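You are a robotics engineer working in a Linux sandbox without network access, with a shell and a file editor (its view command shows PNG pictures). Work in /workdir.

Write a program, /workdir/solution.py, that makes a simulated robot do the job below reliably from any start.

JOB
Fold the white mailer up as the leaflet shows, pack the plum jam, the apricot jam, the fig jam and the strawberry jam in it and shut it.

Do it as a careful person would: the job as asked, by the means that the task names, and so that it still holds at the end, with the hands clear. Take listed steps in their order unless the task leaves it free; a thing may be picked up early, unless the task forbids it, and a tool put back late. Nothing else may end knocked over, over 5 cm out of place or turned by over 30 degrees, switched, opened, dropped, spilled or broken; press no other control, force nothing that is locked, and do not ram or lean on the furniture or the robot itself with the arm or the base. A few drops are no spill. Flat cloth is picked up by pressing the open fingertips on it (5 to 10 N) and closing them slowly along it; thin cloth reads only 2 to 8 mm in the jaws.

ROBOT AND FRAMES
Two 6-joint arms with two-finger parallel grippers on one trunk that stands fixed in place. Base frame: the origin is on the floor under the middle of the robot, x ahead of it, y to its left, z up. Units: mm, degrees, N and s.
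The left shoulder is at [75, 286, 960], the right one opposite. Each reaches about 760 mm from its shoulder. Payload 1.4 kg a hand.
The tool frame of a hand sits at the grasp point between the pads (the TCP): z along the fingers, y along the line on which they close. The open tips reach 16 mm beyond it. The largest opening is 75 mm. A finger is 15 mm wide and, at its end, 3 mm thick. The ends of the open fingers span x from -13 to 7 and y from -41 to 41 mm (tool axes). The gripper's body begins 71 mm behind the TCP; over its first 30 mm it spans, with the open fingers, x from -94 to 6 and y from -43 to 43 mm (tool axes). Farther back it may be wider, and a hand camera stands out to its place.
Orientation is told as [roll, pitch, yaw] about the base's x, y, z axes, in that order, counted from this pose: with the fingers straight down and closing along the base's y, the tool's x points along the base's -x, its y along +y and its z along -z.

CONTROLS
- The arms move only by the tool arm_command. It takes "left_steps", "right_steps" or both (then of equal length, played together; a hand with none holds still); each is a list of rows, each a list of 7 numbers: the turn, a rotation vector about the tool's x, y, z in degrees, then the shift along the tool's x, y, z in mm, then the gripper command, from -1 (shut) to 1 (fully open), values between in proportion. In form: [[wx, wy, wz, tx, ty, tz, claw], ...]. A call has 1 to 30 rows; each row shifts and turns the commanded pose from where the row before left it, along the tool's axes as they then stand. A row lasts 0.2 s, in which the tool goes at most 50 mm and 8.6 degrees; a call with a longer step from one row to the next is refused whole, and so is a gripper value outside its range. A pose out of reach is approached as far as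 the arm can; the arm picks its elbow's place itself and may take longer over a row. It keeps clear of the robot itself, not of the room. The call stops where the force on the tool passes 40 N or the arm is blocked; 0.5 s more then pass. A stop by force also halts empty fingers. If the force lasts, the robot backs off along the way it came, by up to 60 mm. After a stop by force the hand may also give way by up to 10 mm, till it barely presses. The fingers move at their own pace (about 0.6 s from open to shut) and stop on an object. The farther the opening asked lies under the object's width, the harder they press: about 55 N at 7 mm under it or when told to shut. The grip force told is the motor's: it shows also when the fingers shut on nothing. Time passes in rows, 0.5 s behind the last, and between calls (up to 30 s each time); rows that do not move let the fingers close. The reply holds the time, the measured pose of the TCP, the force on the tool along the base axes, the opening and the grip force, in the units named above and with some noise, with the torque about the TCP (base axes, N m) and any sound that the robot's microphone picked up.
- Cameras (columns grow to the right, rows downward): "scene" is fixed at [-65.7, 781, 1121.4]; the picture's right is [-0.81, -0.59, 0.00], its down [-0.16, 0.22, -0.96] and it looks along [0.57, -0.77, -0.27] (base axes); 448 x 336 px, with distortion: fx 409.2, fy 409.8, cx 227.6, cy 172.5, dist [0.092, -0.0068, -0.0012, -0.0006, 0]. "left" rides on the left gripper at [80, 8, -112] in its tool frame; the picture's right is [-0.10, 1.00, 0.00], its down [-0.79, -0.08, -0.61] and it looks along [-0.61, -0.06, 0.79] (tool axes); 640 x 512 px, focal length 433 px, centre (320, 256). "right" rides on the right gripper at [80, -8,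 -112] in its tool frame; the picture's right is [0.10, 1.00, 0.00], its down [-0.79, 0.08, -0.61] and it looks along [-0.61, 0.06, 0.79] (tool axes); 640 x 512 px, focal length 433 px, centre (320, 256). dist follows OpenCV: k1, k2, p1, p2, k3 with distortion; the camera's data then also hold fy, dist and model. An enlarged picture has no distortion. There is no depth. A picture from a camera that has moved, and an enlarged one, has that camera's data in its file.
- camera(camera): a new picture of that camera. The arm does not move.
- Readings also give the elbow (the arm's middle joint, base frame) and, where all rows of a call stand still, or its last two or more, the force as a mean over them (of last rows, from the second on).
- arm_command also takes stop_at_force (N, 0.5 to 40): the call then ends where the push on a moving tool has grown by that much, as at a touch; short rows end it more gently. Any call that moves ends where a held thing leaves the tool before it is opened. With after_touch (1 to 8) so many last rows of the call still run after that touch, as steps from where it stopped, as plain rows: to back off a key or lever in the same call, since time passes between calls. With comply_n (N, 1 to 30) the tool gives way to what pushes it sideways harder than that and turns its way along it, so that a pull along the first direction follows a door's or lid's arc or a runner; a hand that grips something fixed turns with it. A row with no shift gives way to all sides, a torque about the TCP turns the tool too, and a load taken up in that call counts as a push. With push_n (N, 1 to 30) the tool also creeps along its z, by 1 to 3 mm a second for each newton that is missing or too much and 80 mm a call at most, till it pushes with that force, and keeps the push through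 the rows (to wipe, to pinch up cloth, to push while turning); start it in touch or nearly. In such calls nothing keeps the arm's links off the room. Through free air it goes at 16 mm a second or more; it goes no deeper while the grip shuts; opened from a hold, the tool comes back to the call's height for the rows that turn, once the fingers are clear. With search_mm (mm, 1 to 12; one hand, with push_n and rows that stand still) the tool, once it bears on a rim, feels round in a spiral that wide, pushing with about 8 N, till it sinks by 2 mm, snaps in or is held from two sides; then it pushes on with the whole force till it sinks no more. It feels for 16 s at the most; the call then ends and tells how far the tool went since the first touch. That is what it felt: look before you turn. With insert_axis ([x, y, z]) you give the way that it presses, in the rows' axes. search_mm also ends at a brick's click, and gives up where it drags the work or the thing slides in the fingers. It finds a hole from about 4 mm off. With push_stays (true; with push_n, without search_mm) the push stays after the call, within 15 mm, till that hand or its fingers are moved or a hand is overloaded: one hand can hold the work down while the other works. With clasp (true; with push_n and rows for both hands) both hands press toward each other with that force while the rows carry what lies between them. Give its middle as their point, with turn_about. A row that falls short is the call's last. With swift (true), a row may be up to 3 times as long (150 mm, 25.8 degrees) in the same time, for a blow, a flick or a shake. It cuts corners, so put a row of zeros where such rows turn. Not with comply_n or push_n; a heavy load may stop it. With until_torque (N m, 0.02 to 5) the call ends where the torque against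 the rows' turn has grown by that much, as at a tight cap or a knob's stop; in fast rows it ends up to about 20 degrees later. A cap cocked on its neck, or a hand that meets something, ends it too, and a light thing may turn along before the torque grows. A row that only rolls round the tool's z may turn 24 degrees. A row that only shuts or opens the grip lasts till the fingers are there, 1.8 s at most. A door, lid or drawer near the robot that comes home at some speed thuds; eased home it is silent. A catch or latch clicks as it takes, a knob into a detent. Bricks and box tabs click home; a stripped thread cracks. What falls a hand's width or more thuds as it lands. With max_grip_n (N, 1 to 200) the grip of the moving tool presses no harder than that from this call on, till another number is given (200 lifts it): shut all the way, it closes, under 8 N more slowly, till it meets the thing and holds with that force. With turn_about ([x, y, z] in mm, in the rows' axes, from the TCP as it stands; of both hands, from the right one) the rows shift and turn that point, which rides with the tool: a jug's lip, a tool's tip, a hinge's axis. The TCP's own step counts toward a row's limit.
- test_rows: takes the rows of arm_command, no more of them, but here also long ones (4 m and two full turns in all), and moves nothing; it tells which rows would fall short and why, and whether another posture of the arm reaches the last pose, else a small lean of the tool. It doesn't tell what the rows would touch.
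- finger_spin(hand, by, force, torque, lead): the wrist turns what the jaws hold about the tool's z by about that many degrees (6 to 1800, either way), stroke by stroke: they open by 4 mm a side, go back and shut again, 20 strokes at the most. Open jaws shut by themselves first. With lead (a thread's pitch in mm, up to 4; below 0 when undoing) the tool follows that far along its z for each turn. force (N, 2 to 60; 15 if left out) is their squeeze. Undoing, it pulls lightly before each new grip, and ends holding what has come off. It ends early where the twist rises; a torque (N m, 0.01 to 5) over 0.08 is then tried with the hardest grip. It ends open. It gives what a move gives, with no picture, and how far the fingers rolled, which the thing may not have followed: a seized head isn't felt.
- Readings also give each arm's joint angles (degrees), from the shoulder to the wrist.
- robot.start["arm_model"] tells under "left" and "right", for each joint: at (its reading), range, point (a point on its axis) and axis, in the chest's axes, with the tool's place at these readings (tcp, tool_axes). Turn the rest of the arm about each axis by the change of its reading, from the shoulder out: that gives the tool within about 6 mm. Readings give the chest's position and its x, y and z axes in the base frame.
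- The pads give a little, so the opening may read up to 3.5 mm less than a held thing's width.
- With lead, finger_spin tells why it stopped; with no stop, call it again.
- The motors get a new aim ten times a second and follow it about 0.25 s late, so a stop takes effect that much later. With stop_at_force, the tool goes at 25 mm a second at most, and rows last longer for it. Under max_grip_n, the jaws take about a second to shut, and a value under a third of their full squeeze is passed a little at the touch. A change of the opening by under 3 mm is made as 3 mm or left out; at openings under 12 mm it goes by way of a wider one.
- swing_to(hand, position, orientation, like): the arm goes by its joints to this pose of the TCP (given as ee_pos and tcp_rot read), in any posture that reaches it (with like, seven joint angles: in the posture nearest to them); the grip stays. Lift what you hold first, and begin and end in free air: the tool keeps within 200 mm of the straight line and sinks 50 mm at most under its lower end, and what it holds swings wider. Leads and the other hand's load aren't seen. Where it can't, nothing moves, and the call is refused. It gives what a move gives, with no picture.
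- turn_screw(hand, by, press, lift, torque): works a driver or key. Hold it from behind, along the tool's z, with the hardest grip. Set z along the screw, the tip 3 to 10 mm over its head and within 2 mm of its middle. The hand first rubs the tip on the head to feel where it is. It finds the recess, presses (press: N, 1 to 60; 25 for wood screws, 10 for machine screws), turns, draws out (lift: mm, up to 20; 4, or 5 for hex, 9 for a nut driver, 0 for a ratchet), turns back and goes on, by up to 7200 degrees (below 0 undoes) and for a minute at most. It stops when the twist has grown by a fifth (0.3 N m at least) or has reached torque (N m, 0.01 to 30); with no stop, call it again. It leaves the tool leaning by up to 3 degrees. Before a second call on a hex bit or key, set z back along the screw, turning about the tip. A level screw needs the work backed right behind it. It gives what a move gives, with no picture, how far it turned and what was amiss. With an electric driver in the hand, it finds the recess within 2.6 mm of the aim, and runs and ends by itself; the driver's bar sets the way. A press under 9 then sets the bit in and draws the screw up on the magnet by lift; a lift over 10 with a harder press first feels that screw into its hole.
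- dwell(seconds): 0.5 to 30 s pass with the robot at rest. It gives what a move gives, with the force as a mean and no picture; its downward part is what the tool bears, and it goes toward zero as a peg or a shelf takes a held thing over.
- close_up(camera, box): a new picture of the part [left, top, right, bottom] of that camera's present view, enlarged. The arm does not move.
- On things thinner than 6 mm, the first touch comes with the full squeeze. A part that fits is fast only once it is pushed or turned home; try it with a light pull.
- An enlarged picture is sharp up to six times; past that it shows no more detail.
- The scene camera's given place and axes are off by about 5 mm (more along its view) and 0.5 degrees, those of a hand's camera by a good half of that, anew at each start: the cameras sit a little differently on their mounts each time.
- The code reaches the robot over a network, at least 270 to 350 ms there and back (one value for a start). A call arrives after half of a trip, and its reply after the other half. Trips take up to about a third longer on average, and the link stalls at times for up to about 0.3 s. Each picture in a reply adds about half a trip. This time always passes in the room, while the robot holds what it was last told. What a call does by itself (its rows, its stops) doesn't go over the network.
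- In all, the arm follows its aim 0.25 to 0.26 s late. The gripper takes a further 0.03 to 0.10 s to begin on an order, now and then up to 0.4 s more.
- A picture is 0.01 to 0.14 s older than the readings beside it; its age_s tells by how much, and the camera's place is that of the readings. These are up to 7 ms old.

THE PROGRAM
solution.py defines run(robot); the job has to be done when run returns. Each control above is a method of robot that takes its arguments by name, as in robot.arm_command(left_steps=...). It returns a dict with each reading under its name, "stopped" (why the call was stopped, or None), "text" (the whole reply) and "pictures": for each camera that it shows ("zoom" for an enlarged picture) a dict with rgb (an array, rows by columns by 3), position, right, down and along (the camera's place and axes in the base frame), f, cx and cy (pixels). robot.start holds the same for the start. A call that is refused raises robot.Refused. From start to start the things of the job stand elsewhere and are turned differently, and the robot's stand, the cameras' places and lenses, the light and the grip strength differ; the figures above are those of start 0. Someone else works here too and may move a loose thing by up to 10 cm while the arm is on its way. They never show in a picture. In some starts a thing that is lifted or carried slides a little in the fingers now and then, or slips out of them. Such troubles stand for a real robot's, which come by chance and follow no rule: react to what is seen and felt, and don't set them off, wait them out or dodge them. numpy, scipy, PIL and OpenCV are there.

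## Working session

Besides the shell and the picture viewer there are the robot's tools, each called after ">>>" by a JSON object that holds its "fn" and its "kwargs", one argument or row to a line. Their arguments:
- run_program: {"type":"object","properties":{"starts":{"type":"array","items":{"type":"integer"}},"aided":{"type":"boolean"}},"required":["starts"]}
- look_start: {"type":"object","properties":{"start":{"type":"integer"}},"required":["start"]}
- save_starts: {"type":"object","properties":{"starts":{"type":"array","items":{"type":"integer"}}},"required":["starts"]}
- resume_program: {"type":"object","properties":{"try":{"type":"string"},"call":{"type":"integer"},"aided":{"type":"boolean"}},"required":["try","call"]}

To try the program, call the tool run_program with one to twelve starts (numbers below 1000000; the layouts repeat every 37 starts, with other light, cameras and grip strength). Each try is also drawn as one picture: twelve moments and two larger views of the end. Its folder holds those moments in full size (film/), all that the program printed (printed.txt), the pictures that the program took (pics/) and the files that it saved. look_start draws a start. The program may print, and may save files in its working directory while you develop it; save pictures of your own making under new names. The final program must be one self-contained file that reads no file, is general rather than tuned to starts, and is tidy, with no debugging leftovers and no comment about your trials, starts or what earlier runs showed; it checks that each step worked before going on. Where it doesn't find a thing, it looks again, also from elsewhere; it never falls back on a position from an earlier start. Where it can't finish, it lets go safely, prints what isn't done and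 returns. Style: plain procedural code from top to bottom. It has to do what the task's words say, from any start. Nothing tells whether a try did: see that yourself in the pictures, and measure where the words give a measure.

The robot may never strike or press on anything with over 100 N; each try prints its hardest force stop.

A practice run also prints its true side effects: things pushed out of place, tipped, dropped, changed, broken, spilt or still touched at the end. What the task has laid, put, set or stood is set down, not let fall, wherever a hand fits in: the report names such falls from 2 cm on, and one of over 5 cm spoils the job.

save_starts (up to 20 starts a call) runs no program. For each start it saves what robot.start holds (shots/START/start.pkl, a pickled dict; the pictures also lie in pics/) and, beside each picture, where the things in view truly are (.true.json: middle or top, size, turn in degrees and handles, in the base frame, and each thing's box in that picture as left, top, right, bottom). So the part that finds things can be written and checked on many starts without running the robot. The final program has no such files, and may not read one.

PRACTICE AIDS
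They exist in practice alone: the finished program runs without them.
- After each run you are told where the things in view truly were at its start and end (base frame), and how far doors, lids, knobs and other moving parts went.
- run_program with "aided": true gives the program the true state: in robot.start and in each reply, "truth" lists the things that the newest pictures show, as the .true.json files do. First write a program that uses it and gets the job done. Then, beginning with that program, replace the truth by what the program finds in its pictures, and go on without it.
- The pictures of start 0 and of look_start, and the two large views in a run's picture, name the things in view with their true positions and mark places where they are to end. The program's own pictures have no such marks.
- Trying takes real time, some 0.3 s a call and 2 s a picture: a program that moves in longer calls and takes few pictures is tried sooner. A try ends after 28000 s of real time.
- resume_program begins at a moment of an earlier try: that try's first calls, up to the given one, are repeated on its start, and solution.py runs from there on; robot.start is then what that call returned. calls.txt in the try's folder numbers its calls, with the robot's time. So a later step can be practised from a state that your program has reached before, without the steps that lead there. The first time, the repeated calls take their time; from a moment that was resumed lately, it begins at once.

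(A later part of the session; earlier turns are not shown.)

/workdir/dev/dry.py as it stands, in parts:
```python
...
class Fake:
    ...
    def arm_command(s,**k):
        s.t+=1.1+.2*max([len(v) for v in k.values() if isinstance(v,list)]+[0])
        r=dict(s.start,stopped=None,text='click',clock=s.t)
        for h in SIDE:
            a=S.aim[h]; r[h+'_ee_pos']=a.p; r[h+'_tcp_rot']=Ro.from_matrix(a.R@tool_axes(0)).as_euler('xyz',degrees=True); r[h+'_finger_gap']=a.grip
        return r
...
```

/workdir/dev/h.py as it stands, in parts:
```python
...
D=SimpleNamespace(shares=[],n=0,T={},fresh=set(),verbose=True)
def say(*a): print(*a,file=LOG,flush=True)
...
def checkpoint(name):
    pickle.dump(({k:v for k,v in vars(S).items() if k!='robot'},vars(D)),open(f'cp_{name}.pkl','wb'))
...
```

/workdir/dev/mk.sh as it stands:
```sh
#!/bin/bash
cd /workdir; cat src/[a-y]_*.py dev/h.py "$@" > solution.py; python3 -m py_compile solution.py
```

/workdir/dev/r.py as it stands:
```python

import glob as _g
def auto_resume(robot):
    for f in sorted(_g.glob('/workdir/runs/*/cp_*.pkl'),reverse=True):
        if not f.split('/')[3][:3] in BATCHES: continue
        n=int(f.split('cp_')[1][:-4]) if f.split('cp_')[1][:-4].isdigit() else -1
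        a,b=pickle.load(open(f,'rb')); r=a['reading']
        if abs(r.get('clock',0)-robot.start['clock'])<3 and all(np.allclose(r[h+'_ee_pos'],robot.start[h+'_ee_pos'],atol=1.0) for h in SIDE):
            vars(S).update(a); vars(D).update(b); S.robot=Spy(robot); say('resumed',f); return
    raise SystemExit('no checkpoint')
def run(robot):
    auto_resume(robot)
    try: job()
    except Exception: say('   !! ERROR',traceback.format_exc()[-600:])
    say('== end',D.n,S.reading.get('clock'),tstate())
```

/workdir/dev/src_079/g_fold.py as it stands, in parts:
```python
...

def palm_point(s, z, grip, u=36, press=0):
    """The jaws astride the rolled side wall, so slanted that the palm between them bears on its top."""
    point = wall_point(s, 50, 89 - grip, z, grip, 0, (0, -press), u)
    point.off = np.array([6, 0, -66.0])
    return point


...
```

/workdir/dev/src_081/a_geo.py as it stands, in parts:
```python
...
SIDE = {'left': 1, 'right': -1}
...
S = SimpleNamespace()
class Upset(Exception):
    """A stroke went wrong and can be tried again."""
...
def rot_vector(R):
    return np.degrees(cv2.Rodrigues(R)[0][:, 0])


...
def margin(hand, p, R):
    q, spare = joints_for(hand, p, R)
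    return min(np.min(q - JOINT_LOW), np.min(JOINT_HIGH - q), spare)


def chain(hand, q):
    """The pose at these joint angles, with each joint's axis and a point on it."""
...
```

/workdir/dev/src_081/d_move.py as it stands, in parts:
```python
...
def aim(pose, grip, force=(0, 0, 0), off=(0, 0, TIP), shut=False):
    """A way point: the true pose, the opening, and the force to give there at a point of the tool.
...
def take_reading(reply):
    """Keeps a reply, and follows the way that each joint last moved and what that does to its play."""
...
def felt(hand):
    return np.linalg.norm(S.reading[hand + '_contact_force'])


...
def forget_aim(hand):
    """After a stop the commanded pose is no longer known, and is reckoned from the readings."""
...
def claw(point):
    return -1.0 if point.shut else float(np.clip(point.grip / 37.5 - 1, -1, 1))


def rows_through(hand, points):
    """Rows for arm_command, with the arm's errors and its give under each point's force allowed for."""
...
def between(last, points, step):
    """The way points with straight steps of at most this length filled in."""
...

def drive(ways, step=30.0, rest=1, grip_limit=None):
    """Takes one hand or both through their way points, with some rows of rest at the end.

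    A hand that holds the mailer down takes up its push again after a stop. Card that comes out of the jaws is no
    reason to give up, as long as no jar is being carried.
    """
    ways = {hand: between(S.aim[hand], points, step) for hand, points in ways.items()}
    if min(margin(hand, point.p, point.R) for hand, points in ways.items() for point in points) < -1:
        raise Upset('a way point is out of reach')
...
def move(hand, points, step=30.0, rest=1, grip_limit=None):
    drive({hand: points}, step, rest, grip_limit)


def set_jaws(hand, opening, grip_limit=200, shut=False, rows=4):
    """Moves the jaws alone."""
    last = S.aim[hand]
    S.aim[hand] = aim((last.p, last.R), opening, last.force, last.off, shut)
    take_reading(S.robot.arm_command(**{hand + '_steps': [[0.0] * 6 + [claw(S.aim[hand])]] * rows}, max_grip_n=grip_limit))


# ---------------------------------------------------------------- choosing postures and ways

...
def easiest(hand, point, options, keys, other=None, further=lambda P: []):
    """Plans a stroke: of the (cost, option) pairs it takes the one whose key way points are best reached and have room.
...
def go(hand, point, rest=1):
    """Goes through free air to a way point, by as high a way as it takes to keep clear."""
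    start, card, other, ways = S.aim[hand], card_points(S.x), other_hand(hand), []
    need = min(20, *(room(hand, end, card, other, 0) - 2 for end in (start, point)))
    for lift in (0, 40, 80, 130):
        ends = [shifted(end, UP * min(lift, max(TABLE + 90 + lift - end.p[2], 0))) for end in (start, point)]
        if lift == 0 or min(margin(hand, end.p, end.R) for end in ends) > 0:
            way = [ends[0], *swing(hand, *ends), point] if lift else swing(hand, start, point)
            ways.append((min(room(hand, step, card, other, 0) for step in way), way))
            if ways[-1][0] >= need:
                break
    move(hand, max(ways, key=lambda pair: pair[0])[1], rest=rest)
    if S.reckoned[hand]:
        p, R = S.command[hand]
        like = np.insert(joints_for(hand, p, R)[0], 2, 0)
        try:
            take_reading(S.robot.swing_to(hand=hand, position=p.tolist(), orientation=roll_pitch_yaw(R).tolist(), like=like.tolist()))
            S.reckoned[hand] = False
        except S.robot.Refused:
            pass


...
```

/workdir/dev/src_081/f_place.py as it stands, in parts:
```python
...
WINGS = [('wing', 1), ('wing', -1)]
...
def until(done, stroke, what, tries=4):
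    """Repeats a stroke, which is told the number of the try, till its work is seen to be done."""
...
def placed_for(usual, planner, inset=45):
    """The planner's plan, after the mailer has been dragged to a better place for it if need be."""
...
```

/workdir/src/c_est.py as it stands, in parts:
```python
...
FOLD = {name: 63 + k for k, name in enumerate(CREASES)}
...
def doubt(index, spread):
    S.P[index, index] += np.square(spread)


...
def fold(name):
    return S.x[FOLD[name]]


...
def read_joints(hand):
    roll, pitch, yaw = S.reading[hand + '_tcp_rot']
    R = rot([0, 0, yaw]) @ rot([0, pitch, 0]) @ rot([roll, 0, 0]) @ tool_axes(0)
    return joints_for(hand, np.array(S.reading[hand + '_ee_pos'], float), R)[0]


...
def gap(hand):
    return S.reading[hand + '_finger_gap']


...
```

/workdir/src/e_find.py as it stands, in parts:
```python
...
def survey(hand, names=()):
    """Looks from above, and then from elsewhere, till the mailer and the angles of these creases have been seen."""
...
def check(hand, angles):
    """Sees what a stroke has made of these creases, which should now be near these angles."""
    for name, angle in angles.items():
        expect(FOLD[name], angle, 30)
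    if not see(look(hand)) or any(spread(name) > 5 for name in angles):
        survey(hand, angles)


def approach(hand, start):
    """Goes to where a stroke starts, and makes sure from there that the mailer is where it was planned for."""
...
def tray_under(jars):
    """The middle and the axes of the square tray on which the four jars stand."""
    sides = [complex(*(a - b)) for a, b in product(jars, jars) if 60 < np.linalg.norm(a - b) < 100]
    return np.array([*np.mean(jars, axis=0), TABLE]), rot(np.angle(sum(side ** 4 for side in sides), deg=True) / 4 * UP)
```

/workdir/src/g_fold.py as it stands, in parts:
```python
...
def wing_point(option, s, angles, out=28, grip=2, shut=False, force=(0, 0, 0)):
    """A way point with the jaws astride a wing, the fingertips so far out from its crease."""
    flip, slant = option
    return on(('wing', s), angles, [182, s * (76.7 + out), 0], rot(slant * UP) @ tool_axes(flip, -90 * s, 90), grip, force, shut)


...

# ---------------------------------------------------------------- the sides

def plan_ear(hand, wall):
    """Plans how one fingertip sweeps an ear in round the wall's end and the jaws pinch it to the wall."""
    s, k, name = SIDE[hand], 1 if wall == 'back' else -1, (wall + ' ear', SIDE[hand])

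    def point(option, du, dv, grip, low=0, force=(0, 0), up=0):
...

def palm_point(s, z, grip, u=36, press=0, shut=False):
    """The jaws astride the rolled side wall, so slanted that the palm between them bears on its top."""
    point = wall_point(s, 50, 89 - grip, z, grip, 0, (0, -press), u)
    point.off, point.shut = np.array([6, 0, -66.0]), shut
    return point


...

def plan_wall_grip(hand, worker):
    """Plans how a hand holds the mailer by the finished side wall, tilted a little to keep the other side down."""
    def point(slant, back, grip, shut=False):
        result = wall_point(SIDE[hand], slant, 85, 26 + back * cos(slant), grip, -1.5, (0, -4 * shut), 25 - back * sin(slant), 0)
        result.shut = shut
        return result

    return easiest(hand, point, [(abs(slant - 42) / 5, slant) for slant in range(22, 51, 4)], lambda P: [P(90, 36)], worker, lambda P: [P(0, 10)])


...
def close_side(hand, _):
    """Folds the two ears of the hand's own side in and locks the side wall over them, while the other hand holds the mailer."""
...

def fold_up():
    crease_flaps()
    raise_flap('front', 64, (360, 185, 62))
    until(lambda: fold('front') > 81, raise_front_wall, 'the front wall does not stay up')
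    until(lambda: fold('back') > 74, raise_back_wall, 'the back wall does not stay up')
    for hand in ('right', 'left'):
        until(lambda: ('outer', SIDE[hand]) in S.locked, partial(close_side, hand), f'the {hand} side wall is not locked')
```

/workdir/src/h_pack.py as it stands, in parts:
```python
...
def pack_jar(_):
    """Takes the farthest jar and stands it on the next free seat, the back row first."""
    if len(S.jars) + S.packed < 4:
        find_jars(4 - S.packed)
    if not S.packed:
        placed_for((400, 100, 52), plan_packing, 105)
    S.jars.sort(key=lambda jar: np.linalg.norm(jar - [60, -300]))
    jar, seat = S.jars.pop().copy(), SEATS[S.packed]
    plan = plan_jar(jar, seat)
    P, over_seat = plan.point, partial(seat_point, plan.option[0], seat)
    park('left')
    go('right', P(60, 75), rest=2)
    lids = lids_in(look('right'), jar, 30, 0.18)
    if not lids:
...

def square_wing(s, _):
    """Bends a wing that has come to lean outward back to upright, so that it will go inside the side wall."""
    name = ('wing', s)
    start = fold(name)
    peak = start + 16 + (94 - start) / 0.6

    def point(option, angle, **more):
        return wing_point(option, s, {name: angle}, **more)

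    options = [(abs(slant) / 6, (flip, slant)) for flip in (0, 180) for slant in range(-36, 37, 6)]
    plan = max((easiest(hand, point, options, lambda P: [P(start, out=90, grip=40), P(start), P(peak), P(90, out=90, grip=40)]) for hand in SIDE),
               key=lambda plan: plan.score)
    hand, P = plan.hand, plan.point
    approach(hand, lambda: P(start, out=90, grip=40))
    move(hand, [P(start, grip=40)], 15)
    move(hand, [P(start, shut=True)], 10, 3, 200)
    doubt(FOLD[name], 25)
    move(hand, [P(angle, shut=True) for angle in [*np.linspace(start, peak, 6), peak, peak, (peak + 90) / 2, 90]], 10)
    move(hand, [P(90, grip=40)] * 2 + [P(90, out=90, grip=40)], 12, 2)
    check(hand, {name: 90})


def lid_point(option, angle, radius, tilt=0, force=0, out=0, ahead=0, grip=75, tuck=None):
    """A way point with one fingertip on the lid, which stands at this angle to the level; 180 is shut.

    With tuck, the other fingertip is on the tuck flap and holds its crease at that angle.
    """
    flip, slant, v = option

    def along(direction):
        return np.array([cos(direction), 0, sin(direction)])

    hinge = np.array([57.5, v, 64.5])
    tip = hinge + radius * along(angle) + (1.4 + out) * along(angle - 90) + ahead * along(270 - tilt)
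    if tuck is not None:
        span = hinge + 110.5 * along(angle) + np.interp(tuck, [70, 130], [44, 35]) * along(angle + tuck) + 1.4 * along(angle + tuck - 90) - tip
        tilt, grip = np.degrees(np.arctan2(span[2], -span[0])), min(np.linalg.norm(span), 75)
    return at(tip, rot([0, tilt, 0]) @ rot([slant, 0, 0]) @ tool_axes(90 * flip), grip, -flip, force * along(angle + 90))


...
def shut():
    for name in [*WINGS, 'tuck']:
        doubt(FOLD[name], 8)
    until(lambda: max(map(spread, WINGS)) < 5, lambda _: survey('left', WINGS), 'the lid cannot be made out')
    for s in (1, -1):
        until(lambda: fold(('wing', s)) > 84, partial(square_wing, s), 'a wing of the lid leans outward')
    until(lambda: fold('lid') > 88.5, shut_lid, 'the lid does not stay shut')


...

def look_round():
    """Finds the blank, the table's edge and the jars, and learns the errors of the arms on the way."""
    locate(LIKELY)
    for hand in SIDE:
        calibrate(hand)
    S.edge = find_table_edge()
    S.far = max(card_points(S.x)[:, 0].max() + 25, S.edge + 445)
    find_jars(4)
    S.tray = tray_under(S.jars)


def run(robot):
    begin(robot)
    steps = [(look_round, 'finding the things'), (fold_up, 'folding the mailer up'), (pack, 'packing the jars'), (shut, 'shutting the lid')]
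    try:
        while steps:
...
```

```bash
cd /workdir; grep -n "close_side" runs/089_start131/log.txt runs/089_start142/log.txt runs/089_start120/log.txt | cut -c1-120; cat > dev/j.py <<'E'
BATCHES=['089']
def latch2(hand):
    W, pinch = partial(palm_point, SIDE[hand]), 8.6
    for u in (30, 26):
        if S.clicked: break
        move(hand, [W(30, 14, u)], 6, 2, 200)
        for _ in range(3):
            set_jaws(hand, pinch, rows=7)
            if 9.1 <= gap(hand) <= 9.9: break
            pinch += np.clip(9.5-gap(hand),-1,1)
            set_jaws(hand, 14)
        for press, wiggle in ((4, 0), (10, 0), (16, -3), (21, 3), (25, -3), (28, 3), (30, -3), (30, 3)):
            move(hand, [W(19, pinch, u + wiggle, press)], 5, 2)
            if S.clicked or felt(hand) > 32: break
        set_jaws(hand, 14)
    move(hand, [W(19, 14, u, 28)], 5, 3)
    move(hand, [W(22, 14, 30), W(24, 20, 30), W(26, 30, 30), W(45, 36, 20), W(90, 36, 0)], 10)
class Done(Exception): pass
def latch(hand):
    checkpoint(D.n); say('latch',D.n); latch2(hand); raise Done
def job():
    try: close_side('right',0)
    except Done: pass
E
dev/mk.sh dev/r.py dev/j.py
```

```text
runs/089_start131/log.txt:233:== 247 t698 close_side right 0 [391. 166.  22.]
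runs/089_start131/log.txt:326:== 343 t929 close_side left 0 [398. 194.   4.]
runs/089_start142/log.txt:225:== 248 t703 close_side right 0 [389. 206.  22.]
runs/089_start142/log.txt:350:== 375 t1010 close_side right 1 [418. 188.  -1.]
runs/089_start142/log.txt:411:== 435 t1157 close_side left 0 [425. 191.  -0.]
runs/089_start120/log.txt:237:== 256 t724 close_side right 0 [378. 200.  21.]
runs/089_start120/log.txt:297:== 319 t893 close_side left 0 [379. 191.  -6.]
runs/089_start120/log.txt:403:== 421 t1132 close_side left 1 [379. 200.  -6.]
runs/089_start120/log.txt:416:== 435 t1176 close_side left 2 [383. 202.  -7.]
```

>>> {"fn": "resume_program", "kwargs": {
  "try": "089_start131",
  "call": 247,
  "aided": true
}}

```text
start 131: the program ran to its end; ended at 839 s after 53 calls; force stops 0; side effects: jam box is still touched; picture: runs/091_start131/film.png
truly, at the start (base frame, mm): white mailer middle [441.0, 260.0, 771.0], turned -94.0 degrees; plum jam middle [610.0, -209.0, 799.0], turned 48.0 degrees; white mailer inside top [445.0, 259.0, 773.0], turned -94.0 degrees; apricot jam middle [675.0, -162.0, 799.0], turned 24.0 degrees; fig jam middle [628.0, -97.0, 799.0], turned 48.0 degrees; strawberry jam middle [563.0, -144.0, 799.0], turned 24.0 degrees; white mailer right front ear middle [346.0, 155.0, 771.0], turned to -0.0 degrees (shut 90.0, open 0.0); white mailer right wall top middle [431.0, 105.0, 771.0], turned to 0.0 degrees (shut 90.0, open 0.0); white mailer right outer wall middle [433.0, 140.0, 771.0], turned to -0.0 degrees (shut 90.0, open 0.0); white mailer right inner wall middle [429.0, 71.0, 771.0], turned to 0.0 degrees (shut 90.0, open 0.0); white mailer front wall middle [353.0, 266.0, 771.0], turned to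 0.0 degrees (shut 90.0, open 0.0); white mailer right back ear middle [521.0, 144.0, 771.0], turned to 0.0 degrees (shut 90.0, open 0.0); white mailer left front ear middle [361.0, 376.0, 771.0], turned to -0.0 degrees (shut 90.0, open 0.0); white mailer back wall middle [530.0, 254.0, 771.0], turned to -0.0 degrees (shut 90.0, open 0.0); white mailer left outer wall middle [449.0, 379.0, 771.0], turned to -0.0 degrees (shut 90.0, open 0.0); white mailer right lid wing middle [611.0, 148.0, 771.0], turned to 0.0 degrees (shut 90.0, open 0.0)
truly, at the end (base frame, mm): white mailer middle [400.0, 185.0, 771.0], turned -88.0 degrees; plum jam middle [610.0, -209.0, 799.0], turned 48.0 degrees; white mailer inside top [404.0, 185.0, 773.0], turned -88.0 degrees; apricot jam middle [675.0, -162.0, 799.0], turned 24.0 degrees; fig jam middle [628.0, -97.0, 799.0], turned 48.0 degrees; strawberry jam middle [563.0, -144.0, 799.0], turned 24.0 degrees; white mailer right wall top middle [403.0, 100.0, 835.0], turned to 86.3 degrees (shut 90.0, open 0.0); white mailer left outer wall middle [397.0, 305.0, 772.0], turned to 0.8 degrees (shut 90.0, open 0.0); white mailer right inner wall middle [403.0, 104.0, 804.0], turned to 93.1 degrees (shut 90.0, open 0.0); white mailer right outer wall middle [403.0, 97.0, 803.0], turned to 89.5 degrees (shut 90.0, open 0.0); white mailer right front ear middle [370.0, 99.0, 803.0], turned to 89.5 degrees (shut 90.0, open 0.0); white mailer left front ear middle [325.0, 289.0, 801.0], turned to -32.3 degrees (shut 90.0, open 0.0); white mailer left wall top middle [395.0, 340.0, 772.0], turned to -0.3 degrees (shut 90.0, open 0.0); white mailer left back ear middle [471.0, 293.0, 801.0], turned to -36.6 degrees (shut 90.0, open 0.0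); white mailer front wall middle [342.0, 183.0, 803.0], turned to 88.0 degrees (shut 90.0, open 0.0); white mailer back wall middle [459.0, 187.0, 803.0], turned to 87.6 degrees (shut 90.0, open 0.0)
truly, parts that move: white mailer right front ear turns from 90 (shut) to 0 (open) degrees: -0 at the start, -55.8 to 166.7 on the way, 89.5 at the end; white mailer right wall top turns from 90 (shut) to 0 (open) degrees: 0 at the start, -0.4 to 86.4 on the way, 86.3 at the end; white mailer right outer wall turns from 90 (shut) to 0 (open) degrees: -0 at the start, -0.1 to 90.4 on the way, 89.5 at the end; white mailer right inner wall turns from 90 (shut) to 0 (open) degrees: 0 at the start, 0 to 132.3 on the way, 93.1 at the end; white mailer front wall turns from 90 (shut) to 0 (open) degrees: 0 at the start, 0 to 156.8 on the way, 88 at the end; white mailer right back ear turns from 90 (shut) to 0 (open) degrees: 0 at the start, -40.6 to 172 on the way, 89.5 at the end; white mailer left front ear turns from 90 (shut) to 0 (open) degrees: -0 at the start, -55.8 to 0.1 on the way, -32.3 at the end; white mailer back wall turns from 90 (shut) to 0 (open) degrees: -0 at the start, -0.2 to 160.9 on the way, 87.6 at the end
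```

```bash
cd /workdir; cat > dev/lt.sh <<'E'
#!/bin/bash
f=${1:-$(ls -td /workdir/runs/*/ | head -1)log.txt}
sed -n "/${2:-^latch}/,\$p" $f | sed -E 's/ (wL|wR|lid|tuck|feL|beL|feR|beR|front|back)=-?[0-9]+//g; s/ B\[[^]]*\]//; s/\. +/ /g; s/\[ +/[/g; s/\.\]/]/g' | cut -c1-${3:-120} | head -${4:-70}
E
chmod +x dev/lt.sh; dev/lt.sh; dev/lt.sh runs/089_start142/log.txt "latch right" 150 32
```

```text
latch 287
   288  r [31 -80 30] F [1 2 -1] g 14.2 1 tR=50 oR=90 iR=121
   289 jaws r [31 -81 30] F [2 1 -0] g 9.6 7 tR=57 oR=90 iR=121
   290  r [33 -84 23] F [-5 -2 8] g 9.2 5 tR=60 oR=90 iR=120
   291  r [33 -84 20] F [-0 1 8] g 9.2 6 tR=61 oR=90 iR=119
   292  r [30 -84 17] F [2 3 13] g 9.2 5 tR=61 oR=90 iR=118
   293  r [31 -86 15] F [-5 -1 21] g 9.2 5 tR=65 oR=90 iR=115
   294  r [27 -86 13] F [4 4 19] g 9.2 6 tR=67 oR=90 iR=113
   295  r [29 -88 11] F [-4 1 25] g 9.2 6 tR=71 oR=90 iR=109
   296  r [26 -86 11] F [4 3 22] g 9.6 6 tR=74 oR=90 iR=107
   !! 297 heard: click, click
   297  r [29 -88 8] F [-4 -0 24] g 9.4 6 tR=80 oR=90 iR=100
   298 jaws r [29 -86 9] F [-2 3 25] g 14.0 0 tR=84 oR=90 iR=96
   299  r [26 -83 10] F [4 2 19] g 14.0 0 tR=86 oR=90 iR=94
   300  r [-0 -71 88] F [1 0 -2] g 37.2 0 tR=86 oR=90 iR=93
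== end 300 839.1 tR=86 oR=90 iR=93
== 288 t820 latch right [413 194 -5]
   291  r [36 -82 32] F [-0 0 3] g 11.2 2 oR=90 tR=55 iR=121
   292 jaws r [37 -84 32] F [0 2 1] g 8.3 32 oR=90 tR=58 iR=122
   293  r [38 -85 28] F [-6 -1 14] g 8.3 32 oR=90 tR=59 iR=120
   294  r [38 -85 27] F [-7 -1 19] g 8.3 32 oR=90 tR=60 iR=120
   295  r [37 -86 26] F [-4 0 20] g 8.3 32 oR=90 tR=60 iR=120
   296  r [39 -87 23] F [-12 -1 27] g 8.3 32 oR=90 tR=60 iR=119
   297  r [35 -89 20] F [-4 -0 25] g 8.3 32 oR=90 tR=60 iR=119
   298  r [37 -91 17] F [-12 -2 27] g 8.3 32 oR=90 tR=61 iR=119
   299  r [35 -91 17] F [-3 0 25] g 8.3 32 oR=90 tR=61 iR=119
   300  r [37 -91 16] F [-10 -2 30] g 8.3 32 oR=90 tR=61 iR=118
   !! 301 stopped in row 2 (right hand): the force on the tool passed its limit at 40 N (the readings are from after the stop); the commanded pose is 
   301 jaws r [37 -84 20] F [-4 -3 12] g 14.7 2 oR=90 tR=65 iR=111
   302  r [36 -78 55] F [1 1 -6] g 12.8 10 oR=90 tR=55 iR=120 oL=7 tilt7 z785.0
   303 jaws r [36 -78 55] F [3 3 0] g 12.8 11 oR=90 tR=55 iR=120 oL=7 tilt8 z785.0
   304  r [45 -69 64] F [-0 -3 -1] g 22.4 2 oR=90 tR=47 iR=109 oL=8 tilt8 z784.0
   305  r [39 -77 70] F [2 3 -5] g 13.4 14 oR=90 tR=49 iR=122 oL=9 tilt10 z787.0
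   306  r [43 -77 50] F [-3 -6 0] g 13.1 2 oR=90 tR=50 iR=121 oL=4 tilt4 z778.0
   307  r [43 -78 45] F [-0 -5 0] g 13.1 2 oR=90 tR=51 iR=121 oL=3 tilt3 z776.0
   308  r [37 -82 36] F [2 -0 2] g 8.3 40 oR=90 tR=57 iR=122
   309  r [41 -84 35] F [-5 -5 8] g 8.3 40 oR=90 tR=58 iR=121
   310  r [37 -82 34] F [0 1 12] g 8.3 40 oR=90 tR=58 iR=121
   311  r [40 -84 33] F [-7 -5 13] g 8.3 40 oR=90 tR=59 iR=120
   312  r [38 -84 32] F [0 2 16] g 8.3 41 oR=90 tR=59 iR=120
   313  r [41 -84 33] F [-8 -2 16] g 8.6 41 oR=90 tR=60 iR=120
   314 jaws r [38 -82 24] F [-2 -1 8] g 14.7 1 oR=90 tR=66 iR=108
   315  r [44 -77 53] F [-0 1 -4] g 12.5 8 oR=90 tR=54 iR=121 oL=7 tilt7 z783.0
   316 jaws r [45 -78 54] F [0 1 0] g 12.5 10 oR=90 tR=53 iR=122 oL=7 tilt7 z783.0
   317  r [54 -69 64] F [-2 -5 -1] g 22.1 3 oR=90 tR=47 iR=110 oL=8 tilt8 z785.0
   318  r [49 -76 70] F [1 3 -5] g 13.8 14 oR=90 tR=50 iR=121 oL=9 tilt10 z787.0
   319  r [53 -77 52] F [-2 -4 0] g 13.1 2 oR=90 tR=51 iR=121 oL=4 tilt4 z778.0
   320  r [52 -78 45] F [-1 -3 0] g 13.1 3 oR=90 tR=52 iR=121 oL=3 tilt3 z776.0
```

```bash
cd /workdir; cat > dev/j.py <<'E'
BATCHES=['091']
def meas(h): return chain(h,read_joints(h))[:2]
def show(t):
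    say(t,*[x for h in SIDE for x in (h[0],meas(h)[0],S.reading[h+'_contact_force'])])
def job():
    hand='right'; W=partial(palm_point,-1)
    move(hand, [W(30, 14, 30)], 6, 2, 200); show('pre')
    say('cmd',S.command['left'][0],S.command['right'][0])
    try: move(hand,[W(19,14,30,20),W(19,14,30,70)],5,2)
    except Upset: pass
    say(S.reading['text'][:400])
    show('stop'); M={h:meas(h) for h in SIDE}
    say('reckoned',S.command['left'][0],S.command['right'][0])
    z=lambda h:[[0.]*6+[claw(S.aim[h])]]*3
    take_reading(S.robot.arm_command(right_steps=z('right'))); show('zero r')
    take_reading(S.robot.arm_command(left_steps=z('left'))); show('zero l')
    for h in ('right','left'):
        take_reading(S.robot.arm_command(**{h+'_steps':[[0,0,0,0,0,-10.,-0.2 if h=='right' else 0.33]]*8+[[0.]*6+[-0.2 if h=='right' else 0.33]]*3})); show('up')
        p,R=meas(h); say(h,'true command at stop',p+80*R[:,2],'turn vs measured',rot_vector(R@M[h][1].T),'vs reckoned',rot_vector(R@S.command[h][1].T))
E
dev/mk.sh dev/r.py dev/j.py; ls runs/091_start131/cp*; cat runs/091_start131/calls.txt | sed -n '285,290p'
```

```text
runs/091_start131/cp_247.pkl
runs/091_start131/cp_254.pkl
runs/091_start131/cp_287.pkl
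285 804.7 s arm_command
286 808.2 s arm_command
287 810.7 s arm_command
288 813.8 s arm_command
289 816.2 s arm_command
290 818.1 s arm_command
```

>>> {"fn": "resume_program", "kwargs": {
  "try": "091_start131",
  "call": 287,
  "aided": true
}}

```text
start 131: the program ran to its end; ended at 827 s after 6 calls; force stops 1, the hardest at 45 N; side effects: jam box right side is still touched; jam box right inner is still touched; picture: runs/092_start131/film.png
truly, at the start (base frame, mm): white mailer middle [441.0, 260.0, 771.0], turned -94.0 degrees; plum jam middle [610.0, -209.0, 799.0], turned 48.0 degrees; white mailer inside top [445.0, 259.0, 773.0], turned -94.0 degrees; apricot jam middle [675.0, -162.0, 799.0], turned 24.0 degrees; fig jam middle [628.0, -97.0, 799.0], turned 48.0 degrees; strawberry jam middle [563.0, -144.0, 799.0], turned 24.0 degrees; white mailer right front ear middle [346.0, 155.0, 771.0], turned to -0.0 degrees (shut 90.0, open 0.0); white mailer right wall top middle [431.0, 105.0, 771.0], turned to 0.0 degrees (shut 90.0, open 0.0); white mailer right outer wall middle [433.0, 140.0, 771.0], turned to -0.0 degrees (shut 90.0, open 0.0); white mailer right inner wall middle [429.0, 71.0, 771.0], turned to 0.0 degrees (shut 90.0, open 0.0); white mailer front wall middle [353.0, 266.0, 771.0], turned to 0.0 degrees (shut 90.0, open 0.0); white mailer right back ear middle [521.0, 144.0, 771.0], turned to 0.0 degrees (shut 90.0, open 0.0); white mailer left front ear middle [361.0, 376.0, 771.0], turned to -0.0 degrees (shut 90.0, open 0.0); white mailer back wall middle [530.0, 254.0, 771.0], turned to -0.0 degrees (shut 90.0, open 0.0); white mailer left outer wall middle [449.0, 379.0, 771.0], turned to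 -0.0 degrees (shut 90.0, open 0.0); white mailer right lid wing middle [611.0, 148.0, 771.0], turned to 0.0 degrees (shut 90.0, open 0.0)
truly, at the end (base frame, mm): white mailer middle [372.0, 173.0, 778.0], turned -105.0 degrees; plum jam middle [610.0, -209.0, 799.0], turned 48.0 degrees; white mailer inside top [376.0, 172.0, 780.0], turned -105.0 degrees; apricot jam middle [675.0, -162.0, 799.0], turned 24.0 degrees; fig jam middle [628.0, -97.0, 799.0], turned 48.0 degrees; white mailer right wall top middle [350.0, 92.0, 849.0], turned to 49.4 degrees (shut 90.0, open 0.0); white mailer right inner wall middle [355.0, 109.0, 824.0], turned to 99.9 degrees (shut 90.0, open 0.0); white mailer right outer wall middle [349.0, 89.0, 816.0], turned to 87.9 degrees (shut 90.0, open 0.0); white mailer right back ear middle [385.0, 83.0, 817.0], turned to 89.1 degrees (shut 90.0, open 0.0); white mailer right front ear middle [318.0, 102.0, 815.0], turned to 89.4 degrees (shut 90.0, open 0.0); white mailer left front ear middle [331.0, 297.0, 800.0], turned to -32.3 degrees (shut 90.0, open 0.0); white mailer left outer wall middle [404.0, 288.0, 772.0], turned to 3.1 degrees (shut 90.0, open 0.0); white mailer left wall top middle [414.0, 322.0, 772.0], turned to -0.3 degrees (shut 90.0, open 0.0); white mailer back wall middle [432.0, 158.0, 809.0], turned to 82.8 degrees (shut 90.0, open 0.0); white mailer left back ear middle [473.0, 258.0, 799.0], turned to -30.3 degrees (shut 90.0, open 0.0); white mailer left inner wall middle [422.0, 353.0, 782.0], turned to 20.0 degrees (shut 90.0, open 0.0)
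truly, parts that move: white mailer right front ear turns from 90 (shut) to 0 (open) degrees: -0 at the start, -32.4 to 166.7 on the way, 89.4 at the end; white mailer right wall top turns from 90 (shut) to 0 (open) degrees: 0 at the start, -0.3 to 70.3 on the way, 49.4 at the end; white mailer right outer wall turns from 90 (shut) to 0 (open) degrees: -0 at the start, -0 to 90.4 on the way, 87.9 at the end; white mailer right inner wall turns from 90 (shut) to 0 (open) degrees: 0 at the start, 0 to 132.3 on the way, 99.9 at the end; white mailer front wall turns from 90 (shut) to 0 (open) degrees: 0 at the start, 0 to 92.5 on the way, 86.4 at the end; white mailer right back ear turns from 90 (shut) to 0 (open) degrees: 0 at the start, -40.6 to 172 on the way, 89.1 at the end; white mailer left front ear turns from 90 (shut) to 0 (open) degrees: -0 at the start, -32.4 to -0 on the way, -32.3 at the end; white mailer back wall turns from 90 (shut) to 0 (open) degrees: -0 at the start, -0 to 86.9 on the way, 82.8 at the end
```

```bash
cd /workdir; cat $(ls -td runs/*/ | head -1)log.txt | cut -c1-220
```

```text
resumed /workdir/runs/091_start131/cp_287.pkl
  . 288  r [ 31. -80.  30.] F [ 1.  2. -0.] g 14.2 2 feR=90 tR=50 oR=90 iR=121 front=86 beR=90 feL=-32 beL=-37 B[400. 185.   2.]
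pre l [392.9 259.2 784.9] [1.2, 1.5, 21.4] r [429.9  99.5 810.8] [1.2, 2.4, -0.1]
cmd [391.8 281.6 763.7] [430.2  96.8 812.4]
   !! 289 stopped in row 17 (right hand): the force on the tool passed its limit at 45 N (the readings are from after the stop); the commanded pose is now the m [0.1, 2.0, 5.0] [-3.4, -0.5, 15.0]
   !! UPSET 289 the arm was stopped in ['_run_code', '<module>', 'run', 'job', 'move', 'drive']
clock: 817.9
left_ee_pos: [393.6, 258.0, 787.0]
left_tcp_rot: [-0.8, 24.2, 91.0]
left_contact_force: [0.1, 2.0, 5.0]
left_ft_torque: [0.06, 0.09, -0.07]
left_finger_gap: 50.0
left_finger_force: 0.1
left_joint angles: [-11.4, 34.2, 0.0, 116.4, 33.2, 66.0, 79.0]
left_elbow: [225.1, 333.1, 1178.2]
right_ee_pos: [426.9, 96.7, 796.9]
right_tcp_rot: [0.0, -47.9, 3.7]
right_contact_force: [-3.4, -0.5, 15
stop l [393.6 258.  787. ] [0.1, 2.0, 5.0] r [426.9  96.7 796.9] [-3.4, -0.5, 15.0]
reckoned [392.9 259.4 784.1] [419.6  86.2 783. ]
zero r l [393.5 257.3 787.9] [-0.3, 0.9, 4.4] r [427.5  96.9 797.2] [-3.4, -1.7, 14.0]
zero l l [393.5 257.3 787.9] [-0.6, 1.2, 4.0] r [427.6  97.  797.3] [-4.3, -1.9, 14.7]
up l [391.  255.8 788.6] [-1.0, -0.2, 2.2] r [364.2  90.3 835.8] [0.9, 0.9, -1.6]
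right true command at stop [421.7  93.5 780.3] turn vs measured [-1.5  1.8  0.8] vs reckoned [ 1.2 -0.4  0.4]
up l [392.5 290.  857. ] [0.0, -0.1, -1.1] r [363.9  89.8 835.8] [1.7, 1.8, -1.2]
left true command at stop [394.3 257.4 784. ] turn vs measured [0.1 0.1 0.4] vs reckoned [-0.7 -0.1  0.4]
== end 293 826.9 feR=89 tR=49 oR=88 iR=100 beR=89 feL=-32 back=83 oL=3 beL=-30 B[372. 173. -15.] tilt4 z778.0
```

```bash
cd /workdir; python3 - <<'E'
s=open('src/d_move.py').read()
a=s.index('def drive('); b=s.index('# ---------------------------------------------------------------- choosing postures')
new='''def send(rows, grip_limit=None):
    """Runs these rows of each hand."""
    limit = {'max_grip_n': grip_limit} if grip_limit else {}
    take_reading(S.robot.arm_command(**{hand + '_steps': own for hand, own in rows.items()}, **limit))
    for hand in SIDE:
        if S.reading['stopped'] or f'{hand} hand out of reach' in S.reading['text']:
            forget_aim(hand)


def drive(ways, step=30.0, rest=1, grip_limit=None):
    """Takes one hand or both through their way points, with some rows of rest at the end.

    A hand that holds the mailer down takes up its push again after a stop. Card that comes out of the jaws is no
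    reason to give up, as long as no jar is being carried.
    """
    ways = {hand: between(S.aim[hand], points, step) for hand, points in ways.items()}
    if min(margin(hand, point.p, point.R) for hand, points in ways.items() for point in points) < -1:
        raise Upset('a way point is out of reach')
    count = max(map(len, ways.values())) + rest
    ways = {hand: points + points[-1:] * (count - len(points)) for hand, points in ways.items()}
    done = 0
    while done < count:
        for hand, point in S.holding.items():
            if hand not in ways and S.aim[hand] is not point:
                send({hand: rows_through(hand, [point])})
        rows = {hand: rows_through(hand, points[done:done + 24])[:30] for hand, points in ways.items()}
        length, aims = max(map(len, rows.values())), dict(S.aim)
        send({hand: own + [[0.0] * 6 + own[-1][6:]] * (length - len(own)) for hand, own in rows.items()}, grip_limit)
        row = re.search(r'stopped in row (\\d+).*left the tool', S.reading['text'])
        if row and not S.carrying:
            done += max(int(row[1]) - 1, 1)
        elif S.reading['stopped'] or any(np.linalg.norm(S.aim[hand].p - aims[hand].p) > 20 for hand in ways):
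            raise Upset('the arm was stopped')
        else:
            done += 24


def move(hand, points, step=30.0, rest=1, grip_limit=None):
    drive({hand: points}, step, rest, grip_limit)


def set_jaws(hand, opening):
    """Moves the jaws alone."""
    last = S.aim[hand]
    S.aim[hand] = aim((last.p, last.R), opening, last.force, last.off)
    send({hand: [[0.0] * 6 + [claw(S.aim[hand])]] * 7}, 200)


'''
s=s[:a]+new+s[b:]
s=s.replace("if lift == 0 or min(margin(hand, end.p, end.R) for end in ends) > 0:","if lift == 0 or all(margin(hand, end.p, end.R) >= min(margin(hand, low.p, low.R), 3) for end, low in zip(ends, (start, point))):")
open('src/d_move.py','w').write(s)

s=open('src/g_fold.py').read()
a=s.index('def latch('); b=s.index('def plan_wall_grip')
new='''def press_wall(hand, u, grip, presses):
    """Bears on the rolled wall harder and harder, rocking a little, till a click is heard that was not heard before."""
    clicked = S.clicked
    try:
        for k, press in enumerate(presses):
            move(hand, [palm_point(SIDE[hand], 19, grip, u + 3 * (-1) ** k * (press > 12), press)], 5, 2)
            if S.clicked != clicked or felt(hand) > 32:
                break
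    except Upset:
        pass


def latch(hand):
    """Pinches the rolled wall just so far that its tabs are over their slots, and presses it home.

    Where the tabs have caught on the floor short of the slots, the jaws comb the inner wall up to free them.
    """
    W, pinch = partial(palm_point, SIDE[hand]), 8.6
    for u in (30, 26, 34, 30, 24, 36, 30):
        move(hand, [W(30, 14, u)], 6, 2, 200)
        if not S.clicked:
            set_jaws(hand, pinch)
            if gap(hand) > 10.6:
                move(hand, [W(30, 22, u), W(24, 22, u), W(30, 15, u), W(40, pinch, u)], 4, 5)
            miss = gap(hand) - 9.5
            if -0.5 < miss < 0.7:
                press_wall(hand, u, pinch, (4, 10, 16, 21, 25, 28, 30, 30, 32))
            pinch -= np.clip(miss, -0.7, 0.7)
            set_jaws(hand, 14)
        if S.clicked:
            press_wall(hand, u, 14, (12, 22, 28, 28))
            break
    move(hand, [W(22, 14, 30), W(24, 20, 30), W(26, 30, 30), W(45, 36, 20), W(90, 36, 0)], 10)


'''
s=s[:a]+new+s[b:]
s=s.replace('''def palm_point(s, z, grip, u=36, press=0, shut=False):''','''def palm_point(s, z, grip, u=36, press=0):''').replace("    point.off, point.shut = np.array([6, 0, -66.0]), shut\n","    point.off = np.array([6, 0, -66.0])\n")
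open('src/g_fold.py','w').write(s)

s=open('src/h_pack.py').read()
a=s.index('def square_wing'); b=s.index('def lid_point')
s=s[:a]+s[b:]
a=s.index("    for name in [*WINGS, 'tuck']:\n        doubt"); b=s.index("    until(lambda: fold('lid') > 88.5")
s=s[:a]+s[b:]
s=s.replace('''def look_round():
    """Finds the blank''','''def find_things(_):
    """Finds the blank''').replace('''    S.tray = tray_under(S.jars)

''','''    S.tray = tray_under(S.jars)


def look_round():
    until(lambda: S.tray is not None, find_things, 'the arms cannot look round', 3)

''')
s=s.replace("placed_for((400, 100, 52), plan_packing, 105)","placed_for(PACKING_PLACE, plan_packing, 105)")
open('src/h_pack.py','w').write(s)

s=open('src/g_fold.py').read()
s=s.replace('''def fold_up():''','''def plan_square(s):
    """Plans how a wing that has come to lean outward is bent so far inward that it springs back to upright."""
    start = fold(('wing', s))
    peak = start + 16 + (94 - start) / 0.6

    def point(option, angle, **more):
        return wing_point(option, s, {('wing', s): angle}, **more)

    options = [(abs(slant) / 6, (flip, slant)) for flip in (0, 180) for slant in range(-36, 37, 6)]
    plan = max((easiest(hand, point, options, lambda P: [P(start, out=90, grip=40), P(start), P(peak), P(90, out=90, grip=40)])
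                for hand in SIDE), key=lambda plan: plan.score)
    plan.start, plan.peak = start, peak
    return plan


def square_wing(s, _):
    plan = placed_for(PACKING_PLACE, lambda: plan_square(s), 105)
    hand, P, start, peak = plan.hand, plan.point, plan.start, plan.peak
    approach(hand, lambda: P(start, out=90, grip=40))
    move(hand, [P(start, grip=40)], 15)
    move(hand, [P(start, shut=True)], 10, 3, 200)
    doubt(FOLD['wing', s], 25)
    move(hand, [P(angle, shut=True) for angle in [*np.linspace(start, peak, 6), peak, peak, (peak + 90) / 2, 90]], 10)
    move(hand, [P(90, grip=40)] * 2 + [P(90, out=90, grip=40)], 12, 2)
    check(hand, {('wing', s): 90})


def square_wings():
    """Sees to it that the lid's wings will go inside the side walls."""
    for name in [*WINGS, 'tuck']:
        doubt(FOLD[name], 8)
    until(lambda: max(map(spread, WINGS)) < 5, lambda _: survey('left', WINGS), 'the lid cannot be made out')
    for s in (1, -1):
        until(lambda: fold(('wing', s)) > 84, partial(square_wing, s), 'a wing of the lid leans outward')


def fold_up():''')
s=s.rstrip('\n')+'\n    square_wings()\n\n\n'
s=s.replace('''# ---------------------------------------------------------------- the sides

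''','''# ---------------------------------------------------------------- the sides

PACKING_PLACE = (400, 100, 52)


''')
open('src/g_fold.py','w').write(s)
E
tail -12 src/g_fold.py; grep -n "def shut()" -A4 src/h_pack.py; dev/mk.sh; python3 dev/dry.py 31 20; dev/g.sh 089_start138 222 246 200
```

```text
def fold_up():
    crease_flaps()
    raise_flap('front', 64, (360, 185, 62))
    until(lambda: fold('front') > 81, raise_front_wall, 'the front wall does not stay up')
    until(lambda: fold('back') > 74, raise_back_wall, 'the back wall does not stay up')
    for hand in ('right', 'left'):
        until(lambda: ('outer', SIDE[hand]) in S.locked, partial(close_side, hand), f'the {hand} side wall is not locked')
    square_wings()


198:def shut():
199-    until(lambda: fold('lid') > 88.5, shut_lid, 'the lid does not stay shut')
200-
201-
202-# ---------------------------------------------------------------- the job
31 e336 f781 t934 cpu9 >381,255,-3 >381,185,62 >390,200,22 >390,195,0 >441,100,52 lid:8
20 e336 f781 t941 cpu8 >381,255,-3 >381,185,62 >390,160,22 >390,195,0 >441,100,52 lid:8
   223  r [-23 -4 102.] F [2 1 0.] g 70.0 0 feR=-31 front=89 feL=-31 B[432 229 29.]
  fit 224 r [0.89]  moved [-5 2 1.] off [-13 14 1.] feL=-40~15/-31
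   225  r [-28 -7 -7.] F [-3 -0 23.] g 69.8 0 feR=-18 front=71 feL=-31 B[429 227 27.]
   226  l [185 77 103.] F [-4 2 -1.] g 40.0 0 feR=-16 front=71 feL=-31 wL=89 tuck=72 B[429 227 26.]
  fit 227 l [0.98]  moved [-7 8 -0.] off [-6 16 3.] front=89~2/71WRONG feL=-40~15/-31 feR=-30~2/-16WRONG
   228  l [182 75 29.] F [-0 -1 0.] g 40.0 0 feR=-16 front=71 feL=-31 wL=89 tuck=72 B[429 227 26.]
   229  l [182 75 27.] F [ 3 -1 3.] g 2.1 52 feR=-16 front=71 feL=-31 wL=89 tuck=72 B[429 227 26.]
   230  l [133 96 102.] F [ 6 -2 -6.] g 2.1 52 r [-27 -7 -4.] F [-5 2 22.] g 69.8 0 feR=-16 front=73 back=50 feL=-31 lid=-25 wL=45 tuck=72 B[430 228 27.] tilt2 z774.0
   231  l [62 98 84.] F [4 2 3.] g 2.1 52 r [-26 -5 -4.] F [-5 -1 20.] g 69.8 0 feR=-16 front=71 back=130 feL=-31 lid=-114 wL=46 tuck=72 B[429 229 28.]
   232  l [31 99 72.] F [-1 11 21.] g 2.2 52 r [-29 -5 -7.] F [-2 0 21.] g 69.8 0 feR=-16 front=71 back=153 wR=94 beL=-45 lid=-121 iL=20 wL=44 B[429 229 28.]
   233  l [ 26 100 63.] F [-0 10 23.] g 2.2 52 r [-29 -5 -6.] F [-1 -0 20.] g 69.8 0 front=71 beR=-76 back=161 wR=94 beL=-71 lid=-128 iL=20 wL=44 B[429 229 28.]
   234  l [119 89 99.] F [-3 -1 -6.] g 2.1 52 r [-29 -5 -6.] F [ 1 2 20.] g 69.8 0 feR=-15 front=71 back=84 feL=-31 beL=-38 lid=-76 wL=69 tuck=72 B[430 228 27.]
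   !! 236 stopped in row 2 (right hand): the force on the tool passed its limit at 40 N (the readings are from after the stop); the commanded pose is now the me [1.0, 0.1, 0.0] [-0.5, 0.5, 7.5]
   !! UPSET 236 the arm was stopped in ['fold_up', 'until', 'raise_back_wall', 'move', 'drive']
== 236 t664 recover [423 243 29.]
  fit 245 l [0.64]  moved [7 1 0.] off [-11 14 1.] front=89~2/75WRONG back=80~1/81 lid=-75~1/-76 feL=-40~15/-31 beL=-38~1/-38 wL=69~1/70 beR=-40~1/-40?
== 245 t688 close_side right 0 [418 240 29.]
   !! UPSET 245 a stroke cannot be reached in ['run', 'fold_up', 'until', 'close_side', 'placed_for']
== 245 t688 recover [418 240 29.]
```

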